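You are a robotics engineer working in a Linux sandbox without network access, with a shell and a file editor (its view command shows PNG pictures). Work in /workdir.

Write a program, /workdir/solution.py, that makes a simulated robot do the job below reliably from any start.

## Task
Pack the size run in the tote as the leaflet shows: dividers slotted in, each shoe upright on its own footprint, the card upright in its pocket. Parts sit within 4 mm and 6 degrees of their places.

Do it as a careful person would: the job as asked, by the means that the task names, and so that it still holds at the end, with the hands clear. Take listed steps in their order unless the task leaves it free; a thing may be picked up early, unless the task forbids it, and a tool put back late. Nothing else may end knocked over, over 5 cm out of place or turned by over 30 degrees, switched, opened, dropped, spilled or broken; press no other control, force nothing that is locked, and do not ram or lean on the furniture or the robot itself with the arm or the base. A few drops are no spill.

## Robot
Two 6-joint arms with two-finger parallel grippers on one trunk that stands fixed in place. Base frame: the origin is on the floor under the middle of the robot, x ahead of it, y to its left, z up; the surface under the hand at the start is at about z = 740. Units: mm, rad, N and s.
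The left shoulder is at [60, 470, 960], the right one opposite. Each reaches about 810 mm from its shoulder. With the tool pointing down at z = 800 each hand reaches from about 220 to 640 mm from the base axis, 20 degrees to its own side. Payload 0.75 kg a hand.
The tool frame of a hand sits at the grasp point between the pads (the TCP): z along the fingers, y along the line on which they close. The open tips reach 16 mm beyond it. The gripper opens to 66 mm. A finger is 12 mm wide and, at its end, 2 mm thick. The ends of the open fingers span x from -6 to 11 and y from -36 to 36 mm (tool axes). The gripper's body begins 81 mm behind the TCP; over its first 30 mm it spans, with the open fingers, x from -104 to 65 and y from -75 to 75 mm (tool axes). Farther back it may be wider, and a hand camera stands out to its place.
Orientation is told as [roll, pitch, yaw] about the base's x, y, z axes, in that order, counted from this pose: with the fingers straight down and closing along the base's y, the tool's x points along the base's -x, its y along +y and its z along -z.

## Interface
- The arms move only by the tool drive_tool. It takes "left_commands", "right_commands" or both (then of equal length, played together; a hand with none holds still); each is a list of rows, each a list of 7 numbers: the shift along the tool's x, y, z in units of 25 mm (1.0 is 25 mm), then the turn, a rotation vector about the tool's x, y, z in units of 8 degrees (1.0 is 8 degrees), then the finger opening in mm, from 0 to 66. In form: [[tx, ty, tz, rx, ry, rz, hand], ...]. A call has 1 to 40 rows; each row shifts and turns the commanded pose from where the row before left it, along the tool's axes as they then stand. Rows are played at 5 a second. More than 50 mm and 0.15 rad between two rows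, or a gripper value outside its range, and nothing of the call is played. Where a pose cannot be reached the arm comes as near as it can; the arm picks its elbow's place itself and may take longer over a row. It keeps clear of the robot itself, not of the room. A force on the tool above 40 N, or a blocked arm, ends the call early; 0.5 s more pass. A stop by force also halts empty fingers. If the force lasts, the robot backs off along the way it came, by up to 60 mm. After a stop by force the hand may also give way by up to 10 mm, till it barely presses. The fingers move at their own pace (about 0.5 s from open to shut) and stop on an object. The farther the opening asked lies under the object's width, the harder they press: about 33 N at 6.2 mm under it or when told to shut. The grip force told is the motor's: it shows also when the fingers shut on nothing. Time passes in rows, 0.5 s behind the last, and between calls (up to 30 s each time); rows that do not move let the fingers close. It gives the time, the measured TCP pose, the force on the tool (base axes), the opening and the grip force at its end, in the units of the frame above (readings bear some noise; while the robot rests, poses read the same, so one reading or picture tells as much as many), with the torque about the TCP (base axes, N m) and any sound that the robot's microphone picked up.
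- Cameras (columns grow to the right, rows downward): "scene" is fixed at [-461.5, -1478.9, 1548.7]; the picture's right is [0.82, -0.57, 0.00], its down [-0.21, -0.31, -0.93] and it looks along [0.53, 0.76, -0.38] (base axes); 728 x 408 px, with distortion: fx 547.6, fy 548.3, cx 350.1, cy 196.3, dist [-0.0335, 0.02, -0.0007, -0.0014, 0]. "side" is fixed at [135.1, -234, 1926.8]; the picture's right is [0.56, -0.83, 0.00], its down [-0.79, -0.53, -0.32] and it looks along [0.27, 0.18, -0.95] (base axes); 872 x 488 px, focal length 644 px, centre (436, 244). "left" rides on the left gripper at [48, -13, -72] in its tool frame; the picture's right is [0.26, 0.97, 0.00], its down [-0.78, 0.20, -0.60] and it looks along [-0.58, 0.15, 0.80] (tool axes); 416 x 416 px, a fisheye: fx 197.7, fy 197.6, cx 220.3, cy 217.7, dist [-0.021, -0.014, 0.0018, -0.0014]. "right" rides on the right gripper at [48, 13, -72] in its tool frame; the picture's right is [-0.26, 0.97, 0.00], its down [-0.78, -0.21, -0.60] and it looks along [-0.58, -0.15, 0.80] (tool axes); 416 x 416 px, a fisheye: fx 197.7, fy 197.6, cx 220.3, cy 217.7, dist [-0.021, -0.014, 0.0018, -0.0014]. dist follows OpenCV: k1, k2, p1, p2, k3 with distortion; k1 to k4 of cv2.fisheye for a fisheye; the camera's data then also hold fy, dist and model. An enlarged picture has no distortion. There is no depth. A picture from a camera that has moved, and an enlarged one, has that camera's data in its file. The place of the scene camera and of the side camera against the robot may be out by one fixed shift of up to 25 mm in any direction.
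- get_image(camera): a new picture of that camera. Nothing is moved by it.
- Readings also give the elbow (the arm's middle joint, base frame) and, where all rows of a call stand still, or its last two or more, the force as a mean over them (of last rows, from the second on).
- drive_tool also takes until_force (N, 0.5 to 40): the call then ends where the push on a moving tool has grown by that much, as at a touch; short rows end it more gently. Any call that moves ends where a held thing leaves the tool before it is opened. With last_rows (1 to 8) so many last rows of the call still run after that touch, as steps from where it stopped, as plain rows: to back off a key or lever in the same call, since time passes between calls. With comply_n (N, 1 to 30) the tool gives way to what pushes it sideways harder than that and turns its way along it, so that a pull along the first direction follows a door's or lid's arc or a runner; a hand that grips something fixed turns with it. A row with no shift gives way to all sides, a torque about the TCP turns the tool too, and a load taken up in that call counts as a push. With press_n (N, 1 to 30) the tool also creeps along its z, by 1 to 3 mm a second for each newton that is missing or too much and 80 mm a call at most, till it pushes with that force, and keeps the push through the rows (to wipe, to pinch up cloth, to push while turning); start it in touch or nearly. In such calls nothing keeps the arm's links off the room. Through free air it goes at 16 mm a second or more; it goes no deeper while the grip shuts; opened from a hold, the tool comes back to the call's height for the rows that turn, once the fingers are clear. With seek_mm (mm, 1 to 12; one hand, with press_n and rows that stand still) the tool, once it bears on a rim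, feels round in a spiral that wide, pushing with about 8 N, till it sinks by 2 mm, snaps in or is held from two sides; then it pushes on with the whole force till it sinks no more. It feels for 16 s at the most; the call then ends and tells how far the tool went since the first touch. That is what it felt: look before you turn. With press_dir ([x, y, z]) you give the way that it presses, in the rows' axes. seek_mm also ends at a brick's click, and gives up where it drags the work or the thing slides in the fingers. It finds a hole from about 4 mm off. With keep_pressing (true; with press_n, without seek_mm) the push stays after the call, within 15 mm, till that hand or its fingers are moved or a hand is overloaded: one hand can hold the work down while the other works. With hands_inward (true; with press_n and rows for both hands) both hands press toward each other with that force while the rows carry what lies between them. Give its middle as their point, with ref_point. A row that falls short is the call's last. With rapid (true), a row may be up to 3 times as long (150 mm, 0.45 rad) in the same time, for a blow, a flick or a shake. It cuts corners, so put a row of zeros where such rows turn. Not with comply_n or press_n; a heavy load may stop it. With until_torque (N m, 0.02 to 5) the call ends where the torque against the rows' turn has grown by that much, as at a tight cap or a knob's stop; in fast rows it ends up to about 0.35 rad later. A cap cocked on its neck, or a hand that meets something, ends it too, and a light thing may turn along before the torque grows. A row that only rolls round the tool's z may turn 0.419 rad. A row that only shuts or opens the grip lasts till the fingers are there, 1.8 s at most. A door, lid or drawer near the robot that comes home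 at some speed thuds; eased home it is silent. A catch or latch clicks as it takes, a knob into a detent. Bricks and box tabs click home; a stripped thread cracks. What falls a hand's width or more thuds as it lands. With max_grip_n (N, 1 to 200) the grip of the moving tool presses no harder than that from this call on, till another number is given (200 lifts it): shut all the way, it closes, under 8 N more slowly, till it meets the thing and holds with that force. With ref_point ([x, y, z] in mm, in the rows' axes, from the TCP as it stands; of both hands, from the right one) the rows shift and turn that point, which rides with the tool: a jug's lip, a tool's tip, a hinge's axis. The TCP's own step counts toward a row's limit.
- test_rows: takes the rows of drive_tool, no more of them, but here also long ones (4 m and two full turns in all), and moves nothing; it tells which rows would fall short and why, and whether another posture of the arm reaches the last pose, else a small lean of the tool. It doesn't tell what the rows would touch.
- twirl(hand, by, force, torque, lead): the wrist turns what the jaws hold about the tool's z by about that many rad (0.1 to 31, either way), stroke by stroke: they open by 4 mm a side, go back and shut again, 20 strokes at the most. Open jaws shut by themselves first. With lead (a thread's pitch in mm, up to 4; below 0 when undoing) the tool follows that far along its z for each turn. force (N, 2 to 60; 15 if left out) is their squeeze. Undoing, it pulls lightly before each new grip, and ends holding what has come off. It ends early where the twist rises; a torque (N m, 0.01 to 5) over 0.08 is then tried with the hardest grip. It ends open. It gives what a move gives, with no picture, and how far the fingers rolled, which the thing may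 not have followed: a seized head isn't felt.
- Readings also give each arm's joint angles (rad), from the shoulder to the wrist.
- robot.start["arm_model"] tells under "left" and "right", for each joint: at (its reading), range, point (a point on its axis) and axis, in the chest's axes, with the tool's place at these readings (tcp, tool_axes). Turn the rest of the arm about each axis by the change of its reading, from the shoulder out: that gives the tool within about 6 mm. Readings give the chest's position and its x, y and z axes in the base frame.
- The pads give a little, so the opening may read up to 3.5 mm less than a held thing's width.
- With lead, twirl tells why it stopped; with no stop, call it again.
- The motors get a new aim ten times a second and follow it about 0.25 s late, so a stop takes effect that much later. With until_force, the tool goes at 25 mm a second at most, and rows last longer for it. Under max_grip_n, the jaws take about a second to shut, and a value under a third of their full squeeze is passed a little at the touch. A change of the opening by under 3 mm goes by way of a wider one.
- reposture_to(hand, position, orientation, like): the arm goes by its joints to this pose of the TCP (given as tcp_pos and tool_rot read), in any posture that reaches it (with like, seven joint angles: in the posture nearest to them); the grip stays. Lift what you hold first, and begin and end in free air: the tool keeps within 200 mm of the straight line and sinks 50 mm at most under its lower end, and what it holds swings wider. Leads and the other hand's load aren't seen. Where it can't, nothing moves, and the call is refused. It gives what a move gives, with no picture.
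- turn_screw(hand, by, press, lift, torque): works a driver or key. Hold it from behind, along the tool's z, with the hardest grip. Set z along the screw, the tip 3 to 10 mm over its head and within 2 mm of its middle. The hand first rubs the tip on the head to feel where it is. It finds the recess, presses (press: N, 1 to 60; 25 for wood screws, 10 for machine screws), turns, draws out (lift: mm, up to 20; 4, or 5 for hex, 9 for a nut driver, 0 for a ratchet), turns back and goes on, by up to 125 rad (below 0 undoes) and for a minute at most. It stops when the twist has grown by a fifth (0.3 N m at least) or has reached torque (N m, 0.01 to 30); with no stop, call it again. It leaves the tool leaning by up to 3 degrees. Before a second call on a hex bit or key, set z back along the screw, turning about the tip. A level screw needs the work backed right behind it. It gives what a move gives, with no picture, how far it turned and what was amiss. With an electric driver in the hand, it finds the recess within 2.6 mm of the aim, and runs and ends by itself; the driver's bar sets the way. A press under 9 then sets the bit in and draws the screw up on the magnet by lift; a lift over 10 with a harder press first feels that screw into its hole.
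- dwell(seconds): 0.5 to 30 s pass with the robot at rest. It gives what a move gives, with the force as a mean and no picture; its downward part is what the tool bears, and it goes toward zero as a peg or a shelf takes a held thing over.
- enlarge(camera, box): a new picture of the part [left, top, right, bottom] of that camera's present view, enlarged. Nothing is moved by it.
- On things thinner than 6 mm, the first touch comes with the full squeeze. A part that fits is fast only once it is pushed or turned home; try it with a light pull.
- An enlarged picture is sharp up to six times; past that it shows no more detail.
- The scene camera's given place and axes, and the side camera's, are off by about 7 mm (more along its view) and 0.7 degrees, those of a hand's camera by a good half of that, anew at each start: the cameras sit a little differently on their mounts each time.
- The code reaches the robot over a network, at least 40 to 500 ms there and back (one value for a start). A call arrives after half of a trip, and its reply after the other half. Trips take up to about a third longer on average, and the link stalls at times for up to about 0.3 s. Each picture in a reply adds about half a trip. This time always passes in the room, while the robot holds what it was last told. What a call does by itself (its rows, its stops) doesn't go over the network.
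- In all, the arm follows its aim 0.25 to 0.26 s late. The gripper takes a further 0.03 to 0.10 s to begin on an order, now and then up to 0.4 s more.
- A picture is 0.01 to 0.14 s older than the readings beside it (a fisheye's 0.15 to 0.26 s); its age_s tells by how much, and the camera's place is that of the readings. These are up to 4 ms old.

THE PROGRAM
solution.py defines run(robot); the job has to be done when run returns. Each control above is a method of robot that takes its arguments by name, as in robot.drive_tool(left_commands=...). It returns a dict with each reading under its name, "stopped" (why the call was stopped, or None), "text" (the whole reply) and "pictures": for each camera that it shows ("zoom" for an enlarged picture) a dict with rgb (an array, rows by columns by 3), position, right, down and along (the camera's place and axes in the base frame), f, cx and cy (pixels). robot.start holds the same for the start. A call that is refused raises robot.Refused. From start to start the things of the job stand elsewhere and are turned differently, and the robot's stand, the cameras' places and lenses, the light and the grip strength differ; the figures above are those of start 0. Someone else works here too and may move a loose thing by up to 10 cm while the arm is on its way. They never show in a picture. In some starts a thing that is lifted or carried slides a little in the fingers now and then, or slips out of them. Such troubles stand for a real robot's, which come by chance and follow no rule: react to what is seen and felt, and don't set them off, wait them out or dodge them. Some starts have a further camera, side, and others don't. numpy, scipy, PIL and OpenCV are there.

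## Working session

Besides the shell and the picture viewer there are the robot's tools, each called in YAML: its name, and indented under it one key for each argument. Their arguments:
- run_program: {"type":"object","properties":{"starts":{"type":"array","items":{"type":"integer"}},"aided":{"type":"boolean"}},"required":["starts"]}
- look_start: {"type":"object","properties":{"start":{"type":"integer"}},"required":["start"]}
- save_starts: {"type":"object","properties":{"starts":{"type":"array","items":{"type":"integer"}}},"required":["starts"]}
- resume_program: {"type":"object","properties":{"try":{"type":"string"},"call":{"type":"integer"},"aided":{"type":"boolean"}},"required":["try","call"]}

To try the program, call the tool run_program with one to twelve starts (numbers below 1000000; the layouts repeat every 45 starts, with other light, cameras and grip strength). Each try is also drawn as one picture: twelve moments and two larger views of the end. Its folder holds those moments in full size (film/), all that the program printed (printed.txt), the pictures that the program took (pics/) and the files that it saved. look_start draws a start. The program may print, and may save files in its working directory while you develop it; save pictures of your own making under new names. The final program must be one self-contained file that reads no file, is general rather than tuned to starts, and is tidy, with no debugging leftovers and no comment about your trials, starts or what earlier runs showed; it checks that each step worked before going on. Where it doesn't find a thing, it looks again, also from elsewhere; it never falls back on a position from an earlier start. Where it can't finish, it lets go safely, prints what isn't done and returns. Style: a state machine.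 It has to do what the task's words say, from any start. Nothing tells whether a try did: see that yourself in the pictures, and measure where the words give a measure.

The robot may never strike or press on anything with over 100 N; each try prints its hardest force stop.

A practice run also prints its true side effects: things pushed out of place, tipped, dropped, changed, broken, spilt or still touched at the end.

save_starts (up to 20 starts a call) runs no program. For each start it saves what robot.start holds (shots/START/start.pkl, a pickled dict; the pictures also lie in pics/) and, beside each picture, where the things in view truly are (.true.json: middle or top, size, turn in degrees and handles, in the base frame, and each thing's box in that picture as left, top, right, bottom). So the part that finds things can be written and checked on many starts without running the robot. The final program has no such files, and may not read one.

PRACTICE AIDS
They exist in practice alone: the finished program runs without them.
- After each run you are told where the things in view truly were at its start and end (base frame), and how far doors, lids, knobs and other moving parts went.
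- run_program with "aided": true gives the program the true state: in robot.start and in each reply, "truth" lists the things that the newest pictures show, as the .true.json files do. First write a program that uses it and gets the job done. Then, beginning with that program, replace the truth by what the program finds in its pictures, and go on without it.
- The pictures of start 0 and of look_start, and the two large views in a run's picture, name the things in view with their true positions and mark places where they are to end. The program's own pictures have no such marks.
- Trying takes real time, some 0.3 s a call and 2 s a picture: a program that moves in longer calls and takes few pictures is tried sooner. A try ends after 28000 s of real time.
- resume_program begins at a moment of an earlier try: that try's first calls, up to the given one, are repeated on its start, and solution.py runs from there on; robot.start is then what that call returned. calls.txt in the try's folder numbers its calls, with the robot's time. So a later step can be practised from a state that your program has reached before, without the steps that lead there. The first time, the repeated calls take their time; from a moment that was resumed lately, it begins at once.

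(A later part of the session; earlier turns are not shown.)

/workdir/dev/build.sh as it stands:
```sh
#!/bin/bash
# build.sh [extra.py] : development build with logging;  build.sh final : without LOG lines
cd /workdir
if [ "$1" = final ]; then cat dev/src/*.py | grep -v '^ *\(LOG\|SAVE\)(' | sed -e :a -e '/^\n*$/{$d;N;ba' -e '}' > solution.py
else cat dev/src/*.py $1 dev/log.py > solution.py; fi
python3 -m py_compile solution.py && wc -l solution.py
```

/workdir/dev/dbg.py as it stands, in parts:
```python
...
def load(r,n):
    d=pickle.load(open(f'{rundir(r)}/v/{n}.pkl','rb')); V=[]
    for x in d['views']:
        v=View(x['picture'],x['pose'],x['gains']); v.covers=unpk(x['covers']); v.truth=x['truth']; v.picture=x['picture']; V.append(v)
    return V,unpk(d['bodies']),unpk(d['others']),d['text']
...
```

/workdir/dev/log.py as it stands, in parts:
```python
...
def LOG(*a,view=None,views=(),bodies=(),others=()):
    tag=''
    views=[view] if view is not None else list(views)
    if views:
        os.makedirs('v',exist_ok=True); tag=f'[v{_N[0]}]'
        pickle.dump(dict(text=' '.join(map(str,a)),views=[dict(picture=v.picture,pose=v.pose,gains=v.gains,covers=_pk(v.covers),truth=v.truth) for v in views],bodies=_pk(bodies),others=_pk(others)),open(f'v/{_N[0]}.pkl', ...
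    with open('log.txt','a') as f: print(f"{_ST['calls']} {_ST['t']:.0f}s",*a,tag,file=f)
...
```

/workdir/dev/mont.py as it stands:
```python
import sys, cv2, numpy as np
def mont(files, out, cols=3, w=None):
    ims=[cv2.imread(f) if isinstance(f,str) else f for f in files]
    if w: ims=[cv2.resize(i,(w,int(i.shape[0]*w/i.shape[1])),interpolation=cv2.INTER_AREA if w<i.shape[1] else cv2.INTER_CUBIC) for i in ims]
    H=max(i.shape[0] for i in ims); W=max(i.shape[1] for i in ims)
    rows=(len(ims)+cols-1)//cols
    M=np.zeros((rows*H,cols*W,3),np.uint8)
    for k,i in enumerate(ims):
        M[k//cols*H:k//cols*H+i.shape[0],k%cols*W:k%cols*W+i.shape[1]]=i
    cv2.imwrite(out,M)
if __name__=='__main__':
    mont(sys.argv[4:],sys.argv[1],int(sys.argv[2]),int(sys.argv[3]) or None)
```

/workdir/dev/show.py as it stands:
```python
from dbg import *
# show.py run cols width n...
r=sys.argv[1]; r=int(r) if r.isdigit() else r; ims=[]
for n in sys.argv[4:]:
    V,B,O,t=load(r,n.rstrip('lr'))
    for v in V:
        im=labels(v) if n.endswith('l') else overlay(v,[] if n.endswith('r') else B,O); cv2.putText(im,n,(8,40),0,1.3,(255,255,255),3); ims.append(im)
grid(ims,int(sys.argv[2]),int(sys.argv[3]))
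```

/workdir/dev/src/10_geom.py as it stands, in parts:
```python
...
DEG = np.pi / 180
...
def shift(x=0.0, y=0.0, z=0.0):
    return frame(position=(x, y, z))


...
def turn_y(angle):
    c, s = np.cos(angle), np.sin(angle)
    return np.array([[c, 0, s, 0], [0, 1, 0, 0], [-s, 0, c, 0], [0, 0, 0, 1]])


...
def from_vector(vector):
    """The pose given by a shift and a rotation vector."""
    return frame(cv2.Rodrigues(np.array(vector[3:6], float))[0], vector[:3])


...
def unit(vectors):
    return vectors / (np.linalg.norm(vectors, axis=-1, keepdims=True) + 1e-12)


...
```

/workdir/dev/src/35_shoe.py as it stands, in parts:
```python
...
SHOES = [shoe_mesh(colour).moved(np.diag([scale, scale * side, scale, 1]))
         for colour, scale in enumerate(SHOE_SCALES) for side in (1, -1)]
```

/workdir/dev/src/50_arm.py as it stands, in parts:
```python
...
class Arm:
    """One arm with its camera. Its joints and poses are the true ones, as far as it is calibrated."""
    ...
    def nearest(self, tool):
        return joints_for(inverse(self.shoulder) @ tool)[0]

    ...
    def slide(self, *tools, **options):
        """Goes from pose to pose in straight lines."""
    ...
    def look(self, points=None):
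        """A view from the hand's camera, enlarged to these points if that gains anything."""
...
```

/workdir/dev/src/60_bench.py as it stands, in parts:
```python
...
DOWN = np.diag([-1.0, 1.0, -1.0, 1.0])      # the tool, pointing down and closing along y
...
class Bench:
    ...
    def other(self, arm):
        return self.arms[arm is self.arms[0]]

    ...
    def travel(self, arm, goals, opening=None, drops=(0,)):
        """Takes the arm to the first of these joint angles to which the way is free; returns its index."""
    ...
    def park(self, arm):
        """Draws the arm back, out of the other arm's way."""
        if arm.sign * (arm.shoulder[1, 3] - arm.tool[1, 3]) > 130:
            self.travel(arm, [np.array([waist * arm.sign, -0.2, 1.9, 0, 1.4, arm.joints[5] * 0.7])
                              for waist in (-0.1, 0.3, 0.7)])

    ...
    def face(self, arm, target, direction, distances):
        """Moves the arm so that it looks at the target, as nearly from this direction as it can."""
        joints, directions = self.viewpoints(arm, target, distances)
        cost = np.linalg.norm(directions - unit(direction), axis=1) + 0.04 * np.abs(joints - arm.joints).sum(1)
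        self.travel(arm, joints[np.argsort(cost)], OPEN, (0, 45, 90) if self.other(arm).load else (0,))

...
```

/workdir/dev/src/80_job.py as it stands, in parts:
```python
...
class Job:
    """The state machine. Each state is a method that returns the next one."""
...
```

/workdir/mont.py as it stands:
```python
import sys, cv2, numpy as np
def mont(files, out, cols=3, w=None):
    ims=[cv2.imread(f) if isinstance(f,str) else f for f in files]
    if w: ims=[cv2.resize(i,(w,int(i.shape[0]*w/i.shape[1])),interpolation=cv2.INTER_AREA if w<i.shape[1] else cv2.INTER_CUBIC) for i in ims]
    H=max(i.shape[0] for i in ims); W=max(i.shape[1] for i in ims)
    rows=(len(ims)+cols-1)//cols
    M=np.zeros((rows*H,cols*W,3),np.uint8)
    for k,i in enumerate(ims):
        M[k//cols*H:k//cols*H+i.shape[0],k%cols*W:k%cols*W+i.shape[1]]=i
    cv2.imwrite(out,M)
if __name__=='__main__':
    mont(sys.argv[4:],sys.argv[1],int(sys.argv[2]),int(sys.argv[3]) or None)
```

View /workdir/tmp/a.png

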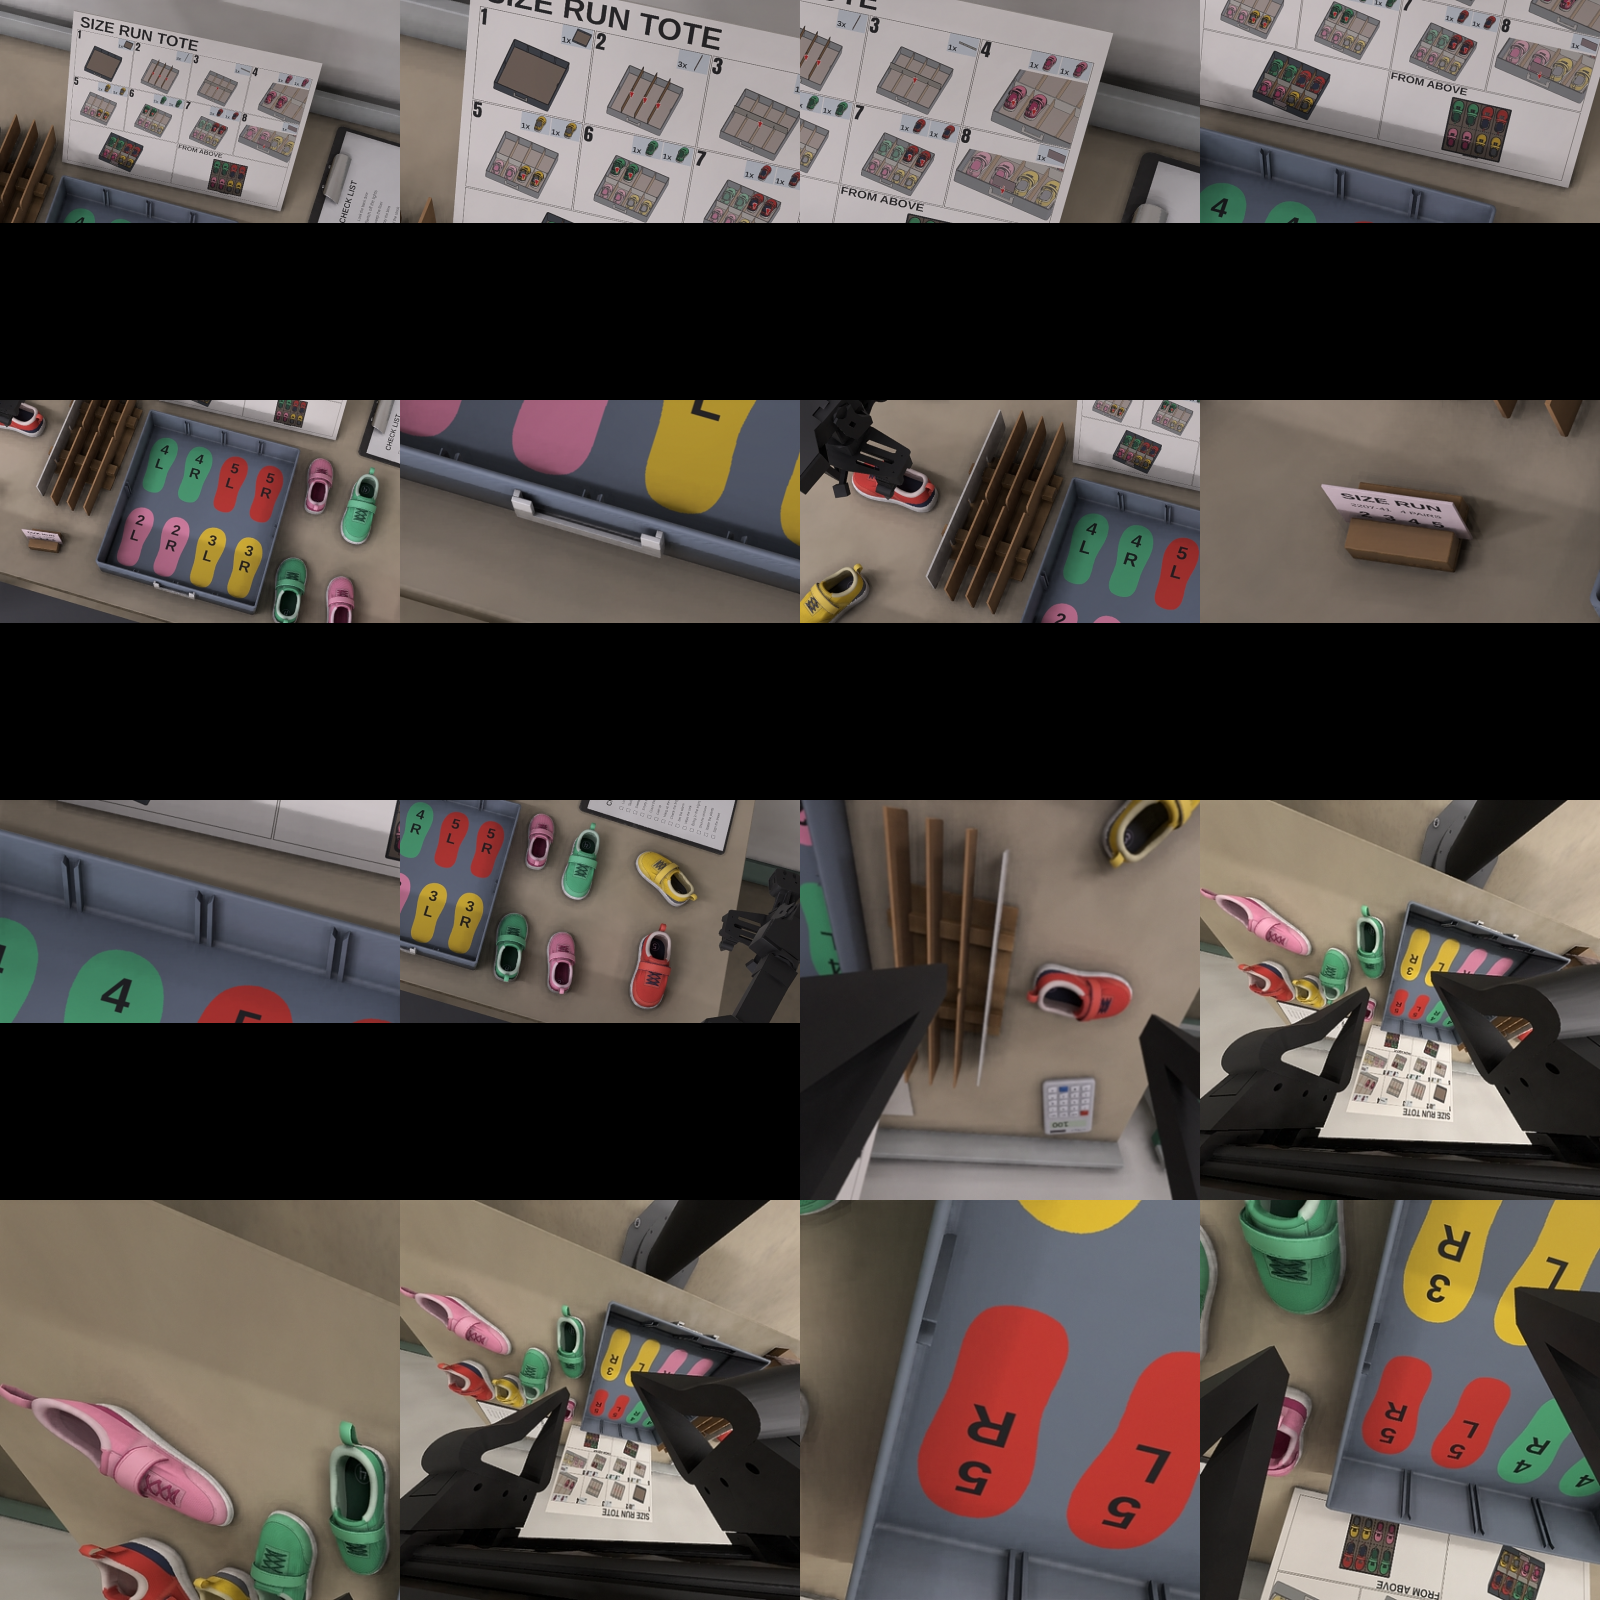

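```bash
cd /workdir && ls runs/013_start4/s && sed -n '74,80p' runs/013_start4/calls.txt | cut -c1-150 && echo "013_start4 76" > dev/resume.txt && cat > dev/x2.py <<'E'
def _exp(self):
    b=self.bench; arm=b.arms[1]; b.park(b.arms[0])
    c=np.array([268,-130,42.])
    b.face(arm,c,np.array([-1,-.2,1.0]),[190,230,270])
    v=[b.look(arm)]
    for r in (45,28):
        v.append(b.look(arm,c+np.array(list(itertools.product((-r,r),repeat=3)))*(.7,1,.7)))
    LOG('leaflet',views=v)
Job.choose=_exp
E
dev/build.sh dev/x2.py
```

```text
127.pkl
162.pkl
202.pkl
76.pkl
74 167.4 s enlarge
75 169.3 s drive_tool
76 169.5 s enlarge
77 177.0 s drive_tool
78 177.2 s get_image
79 178.9 s drive_tool
80 180.0 s drive_tool
1529 solution.py
```

resume_program:
  try: "013_start4"
  call: 76

```text
start 4: the program ran to its end; ended at 174 s after 4 calls; force stops 0; side effects: none; picture: runs/014_start4/film.png
truly, at the start (base frame, mm): brown divider middle [492.0, 176.0, 776.0], turned -5.0 degrees; brown divider middle [495.0, 212.0, 776.0], turned -5.0 degrees; brown divider middle [498.0, 248.0, 776.0], turned -5.0 degrees; white divider middle [501.0, 284.0, 776.0], turned -5.0 degrees; pink shoe middle [384.0, -373.0, 771.0], turned -96.0 degrees; pink shoe middle [516.0, -272.0, 771.0], turned -87.0 degrees; yellow shoe middle [353.0, 434.0, 773.0], turned -173.0 degrees; yellow shoe middle [574.0, -540.0, 773.0], turned 161.0 degrees; green shoe middle [334.0, -276.0, 775.0], turned -92.0 degrees; green shoe middle [562.0, -375.0, 775.0], turned 89.0 degrees; red shoe middle [373.0, -462.0, 778.0], turned 95.0 degrees; red shoe middle [506.0, 454.0, 777.0], turned -38.0 degrees; size run card middle [257.0, 206.0, 776.0], turned -84.0 degrees; card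 stand middle [256.0, 205.0, 751.0], turned -84.0 degrees; grooved tote middle [441.0, -50.0, 776.0], turned -90.0 degrees; shoe strap middle [354.0, 426.0, 790.0], turned to -0.0 degrees (shut 0.0, open 110.0)
truly, at the end (base frame, mm): brown divider middle [492.0, 176.0, 776.0], turned -5.0 degrees; brown divider middle [495.0, 212.0, 776.0], turned -5.0 degrees; brown divider middle [498.0, 248.0, 776.0], turned -5.0 degrees; white divider middle [501.0, 284.0, 776.0], turned -5.0 degrees; pink shoe middle [384.0, -373.0, 771.0], turned -96.0 degrees; pink shoe middle [516.0, -272.0, 771.0], turned -87.0 degrees; yellow shoe middle [353.0, 434.0, 773.0], turned -173.0 degrees; yellow shoe middle [574.0, -540.0, 773.0], turned 161.0 degrees; green shoe middle [334.0, -276.0, 775.0], turned -92.0 degrees; green shoe middle [562.0, -375.0, 775.0], turned 89.0 degrees; red shoe middle [373.0, -462.0, 778.0], turned 95.0 degrees; red shoe middle [506.0, 454.0, 777.0], turned -38.0 degrees; size run card middle [257.0, 206.0, 776.0], turned -84.0 degrees; shoe strap middle [511.0, 460.0, 796.0], turned to -0.0 degrees (shut 0.0, open 110.0); shoe strap middle [523.0, -272.0, 786.0], turned to -0.0 degrees (shut 0.0, open 110.0); shoe strap middle [354.0, 426.0, 790.0], turned to -0.0 degrees (shut 0.0, open 110.0)
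truly, parts that move: shoe strap turns from 0 (shut) to 110 (open) degrees: -0 at the start, -0 to -0 on the way, -0 at the end; shoe strap turns from 0 (shut) to 110 (open) degrees: -0 at the start, -0 to -0 on the way, -0 at the end; shoe strap turns from 0 (shut) to 110 (open) degrees: -0 at the start, -0 to -0 on the way, -0 at the end; shoe strap turns from 0 (shut) to 110 (open) degrees: -0 at the start, -0 to -0 on the way, -0 at the end; shoe strap turns from 0 (shut) to 110 (open) degrees: -0 at the start, -0 to -0 on the way, -0 at the end; shoe strap turns from 0 (shut) to 110 (open) degrees: -0 at the start, -0 to -0 on the way, -0 at the end; shoe strap turns from 0 (shut) to 110 (open) degrees: -0 at the start, -0 to -0 on the way, -0 at the end; shoe strap turns from 0 (shut) to 110 (open) degrees: -0 at the start, -0 to -0 on the way, -0 at the end
```

```bash
cd /workdir && cat runs/014_start4/log.txt && python3 dev/show.py 4 3 600 0r && echo ok
```

```text
76 0s == <lambda> None 
76 0s == _exp None 
80 173s leaflet [v0]
80 173s END real 106 sim 4 cpu 1 
ok
```

View /workdir/tmp/a.png

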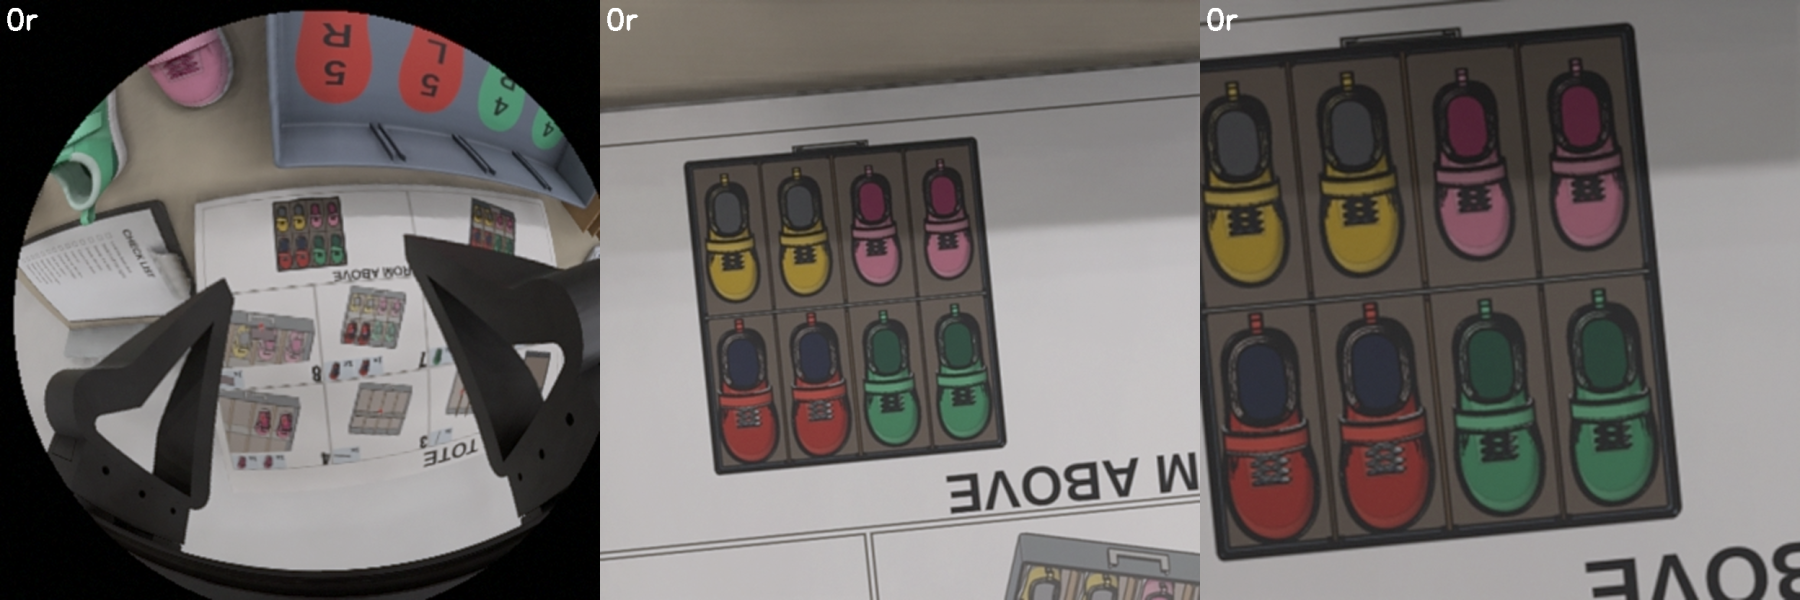

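```bash
cd /workdir && cat > dev/t11.py <<'E'
from dbg import *
V=load('014_start4',0)[0]; im=V[1].picture['rgb']; g=im.astype(np.float32).mean(2)
C=np.array([(685,162),(976,137),(1007,446),(716,474)])*416/600
L=[]
for a,b in zip(C,np.roll(C,-1,0)):
    d=unit(b-a); n=np.array([d[1],-d[0]]); P=[]
    for t in list(np.linspace(.05,.3,20))+list(np.linspace(.7,.95,20)):
        s=np.arange(-4,4.01,.1); p=(a+(b-a)*t+s[:,None]*n).astype(np.float32); v=cv2.remap(g,p[None,:,0],p[None,:,1],cv2.INTER_CUBIC)[0]
        P.append(p[np.abs(v-(v.min()+v[-1])/2).argmin()])
    l=cv2.fitLine(np.array(P),cv2.DIST_HUBER,0,.01,.01).ravel(); L.append(np.cross([l[2],l[3],1],[l[2]+l[0],l[3]+l[1],1]))
Q=np.array([np.cross(L[i-1],L[i]) for i in range(4)]); Q=Q[:,:2]/Q[:,2:]
k=4; e=1.2
T=np.array([(-175.5-e,-164.5-e),(-175.5-e,164.5+e),(175.5+e,164.5+e),(175.5+e,-164.5-e)])
px=lambda P:np.c_[(180-P[:,1])*k,(190-P[:,0])*k]
H=cv2.getPerspectiveTransform(Q.astype(np.float32),px(T).astype(np.float32))
o=cv2.warpPerspective((255*(im[...,::-1]/255)**.6).astype(np.uint8),H,(360*k,380*k),flags=cv2.INTER_CUBIC)
for i in range(8):
    P=SHOES[i].points+(173*(i//4-.5),81*(1.5-i%4),0); m=np.zeros(o.shape[:2],np.uint8)
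    for f in SHOES[i].faces: cv2.fillConvexPoly(m,np.rint(px(P[f])).astype(np.int32),1)
    cv2.drawContours(o,cv2.findContours(m,cv2.RETR_EXTERNAL,cv2.CHAIN_APPROX_NONE)[0],-1,(255,255,0),1)
for y in (-81,0,81): cv2.line(o,*map(tuple,px(np.array([(-170,y),(170,y)])).astype(int)),(0,255,255),1)
cv2.line(o,*map(tuple,px(np.array([(0,-160),(0,160)])).astype(int)),(0,255,255),1)
cv2.imwrite('tmp/a.png',o)
E
python3 dev/t11.py && echo ok
```

```text
ok
```

View /workdir/tmp/a.png

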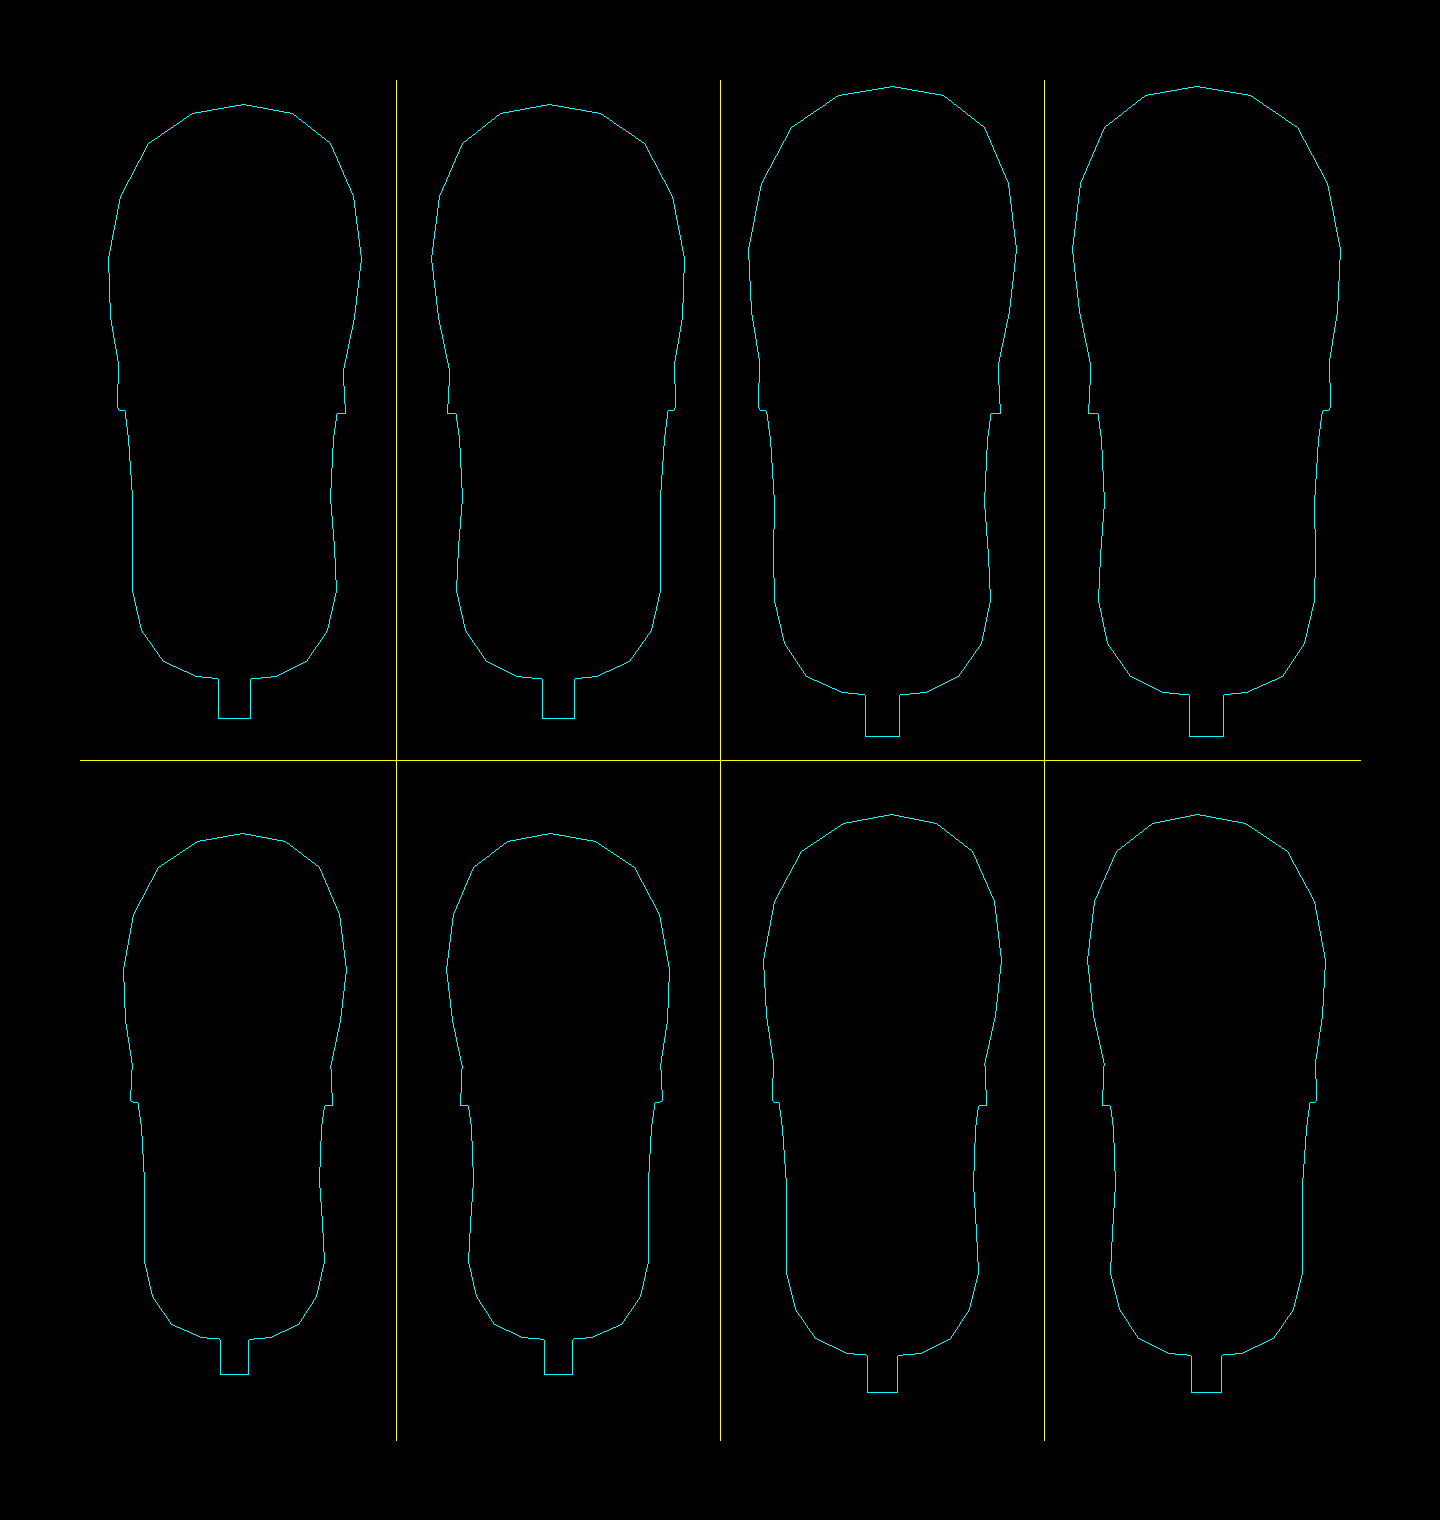

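```bash
cd /workdir && sed -i 's/C=np.array(\[(685,162),(976,137),(1007,446),(716,474)\])/C=np.array([(85,162),(376,137),(407,446),(116,474)])/' dev/t11.py && python3 dev/t11.py && echo ok
```

```text
ok
```

View /workdir/tmp/a.png

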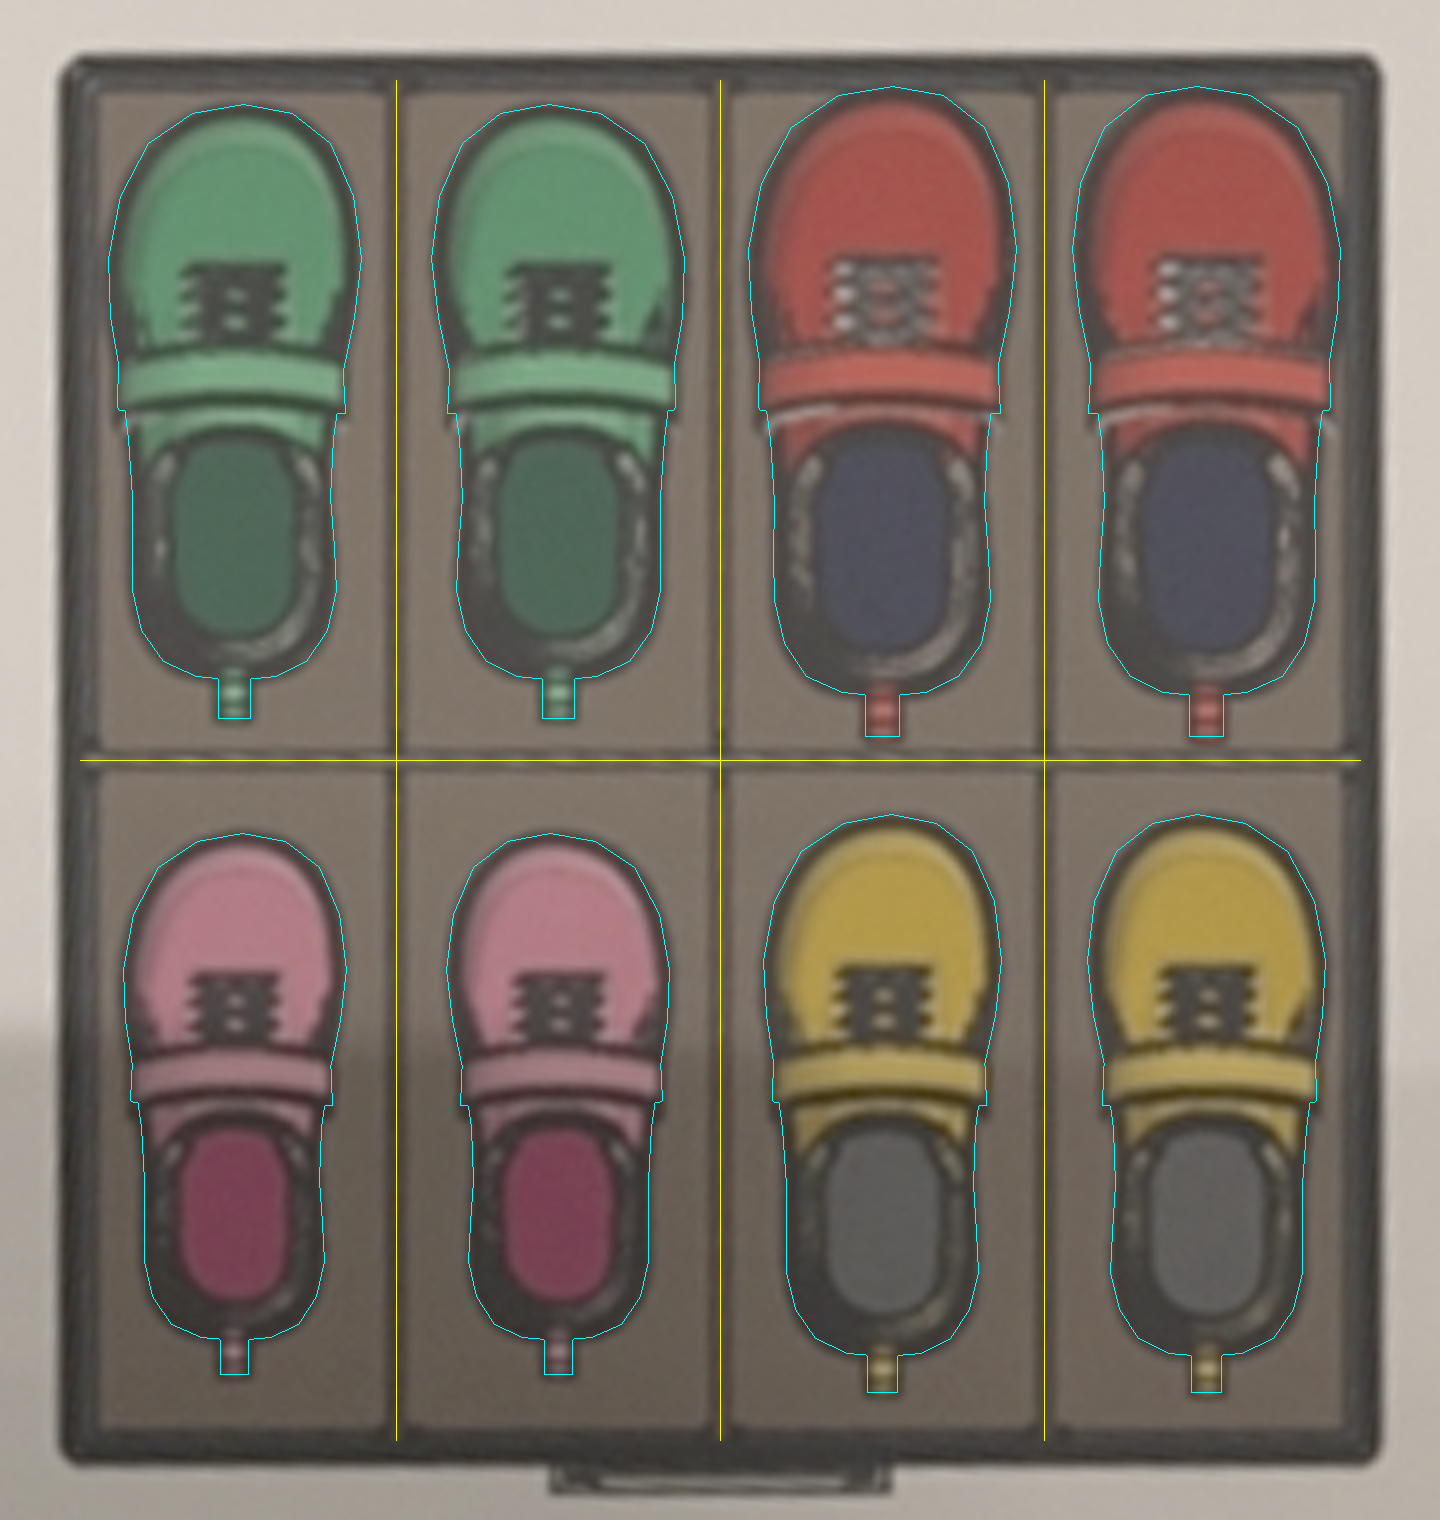

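```bash
cd /workdir
cat > dev/x2.py <<'E'
def _exp(self):
    b=self.bench; D=[]; rng=np.random.default_rng(0)
    note=Arm.note
    def n(s,r): note(s,r); s.torque=np.array(r[s.side+'_torque'])
    Arm.note=n
    for arm,P in ((b.arms[0],[(0,79,150,0),(-60,300,140,0)]),(b.arms[1],[(60,-40,150,25),(-100,-120,150,0)])):
        b.park(b.other(arm))
        for x,y,z,p in P:
            T=shift(x,y,z)@turn_y(-p*DEG)@DOWN
            b.travel(arm,[arm.nearest(shift(z=30)@T)])
            def go(T,**k):
                arm.slide(T,**k); D.append(dict(side=arm.side,aim=arm.aim,q=arm.readings,slack=arm.slack,F=arm.force,M=arm.torque,err=(arm.tool-T)[:3,3],goal=arm.nearest(T)-arm.errors[6:12]))
            for dz in (20,12,6,0,-6,-12,-20,-12,-6,0,10,0): go(shift(z=dz)@T)
            for k in range(24): go(shift(*rng.normal(0,1,3)*rng.choice([1.5,4]))@T@from_vector(np.r_[0,0,0,rng.normal(0,.5*DEG,3)]))
    pickle.dump(D,open('D.pkl','wb'))
Job.choose=_exp
E
dev/build.sh dev/x2.py
```

```text
1536 solution.py
```

resume_program:
  try: "013_start4"
  call: 76

```text
start 4: the program ran to its end; ended at 318 s after 149 calls; force stops 0; side effects: none; picture: runs/015_start4/film.png
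truly, at the start (base frame, mm): brown divider middle [492.0, 176.0, 776.0], turned -5.0 degrees; brown divider middle [495.0, 212.0, 776.0], turned -5.0 degrees; brown divider middle [498.0, 248.0, 776.0], turned -5.0 degrees; white divider middle [501.0, 284.0, 776.0], turned -5.0 degrees; pink shoe middle [384.0, -373.0, 771.0], turned -96.0 degrees; pink shoe middle [516.0, -272.0, 771.0], turned -87.0 degrees; yellow shoe middle [353.0, 434.0, 773.0], turned -173.0 degrees; yellow shoe middle [574.0, -540.0, 773.0], turned 161.0 degrees; green shoe middle [334.0, -276.0, 775.0], turned -92.0 degrees; green shoe middle [562.0, -375.0, 775.0], turned 89.0 degrees; red shoe middle [373.0, -462.0, 778.0], turned 95.0 degrees; red shoe middle [506.0, 454.0, 777.0], turned -38.0 degrees; size run card middle [257.0, 206.0, 776.0], turned -84.0 degrees; card stand middle [256.0, 205.0, 751.0], turned -84.0 degrees; grooved tote middle [441.0, -50.0, 776.0], turned -90.0 degrees; shoe strap middle [354.0, 426.0, 790.0], turned to -0.0 degrees (shut 0.0, open 110.0)
truly, at the end (base frame, mm): brown divider middle [492.0, 176.0, 776.0], turned -5.0 degrees; brown divider middle [495.0, 212.0, 776.0], turned -5.0 degrees; brown divider middle [498.0, 248.0, 776.0], turned -5.0 degrees; white divider middle [501.0, 284.0, 776.0], turned -5.0 degrees; pink shoe middle [384.0, -373.0, 771.0], turned -96.0 degrees; pink shoe middle [516.0, -272.0, 771.0], turned -87.0 degrees; yellow shoe middle [353.0, 434.0, 773.0], turned -173.0 degrees; yellow shoe middle [574.0, -540.0, 773.0], turned 161.0 degrees; green shoe middle [334.0, -276.0, 775.0], turned -92.0 degrees; green shoe middle [562.0, -375.0, 775.0], turned 89.0 degrees; red shoe middle [373.0, -462.0, 778.0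], turned 95.0 degrees; red shoe middle [506.0, 454.0, 777.0], turned -38.0 degrees; size run card middle [257.0, 206.0, 776.0], turned -84.0 degrees; shoe strap middle [342.0, -276.0, 793.0], turned to -0.0 degrees (shut 0.0, open 110.0); grooved tote middle [441.0, -50.0, 776.0], turned -90.0 degrees; shoe strap middle [523.0, -272.0, 786.0], turned to -0.0 degrees (shut 0.0, open 110.0)
truly, parts that move: shoe strap turns from 0 (shut) to 110 (open) degrees: -0 at the start, -0 to -0 on the way, -0 at the end; shoe strap turns from 0 (shut) to 110 (open) degrees: -0 at the start, -0 to -0 on the way, -0 at the end; shoe strap turns from 0 (shut) to 110 (open) degrees: -0 at the start, -0 to -0 on the way, -0 at the end; shoe strap turns from 0 (shut) to 110 (open) degrees: -0 at the start, -0 to -0 on the way, -0 at the end; shoe strap turns from 0 (shut) to 110 (open) degrees: -0 at the start, -0 to -0 on the way, -0 at the end; shoe strap turns from 0 (shut) to 110 (open) degrees: -0 at the start, -0 to -0 on the way, -0 at the end; shoe strap turns from 0 (shut) to 110 (open) degrees: -0 at the start, -0 to -0 on the way, -0 at the end
```

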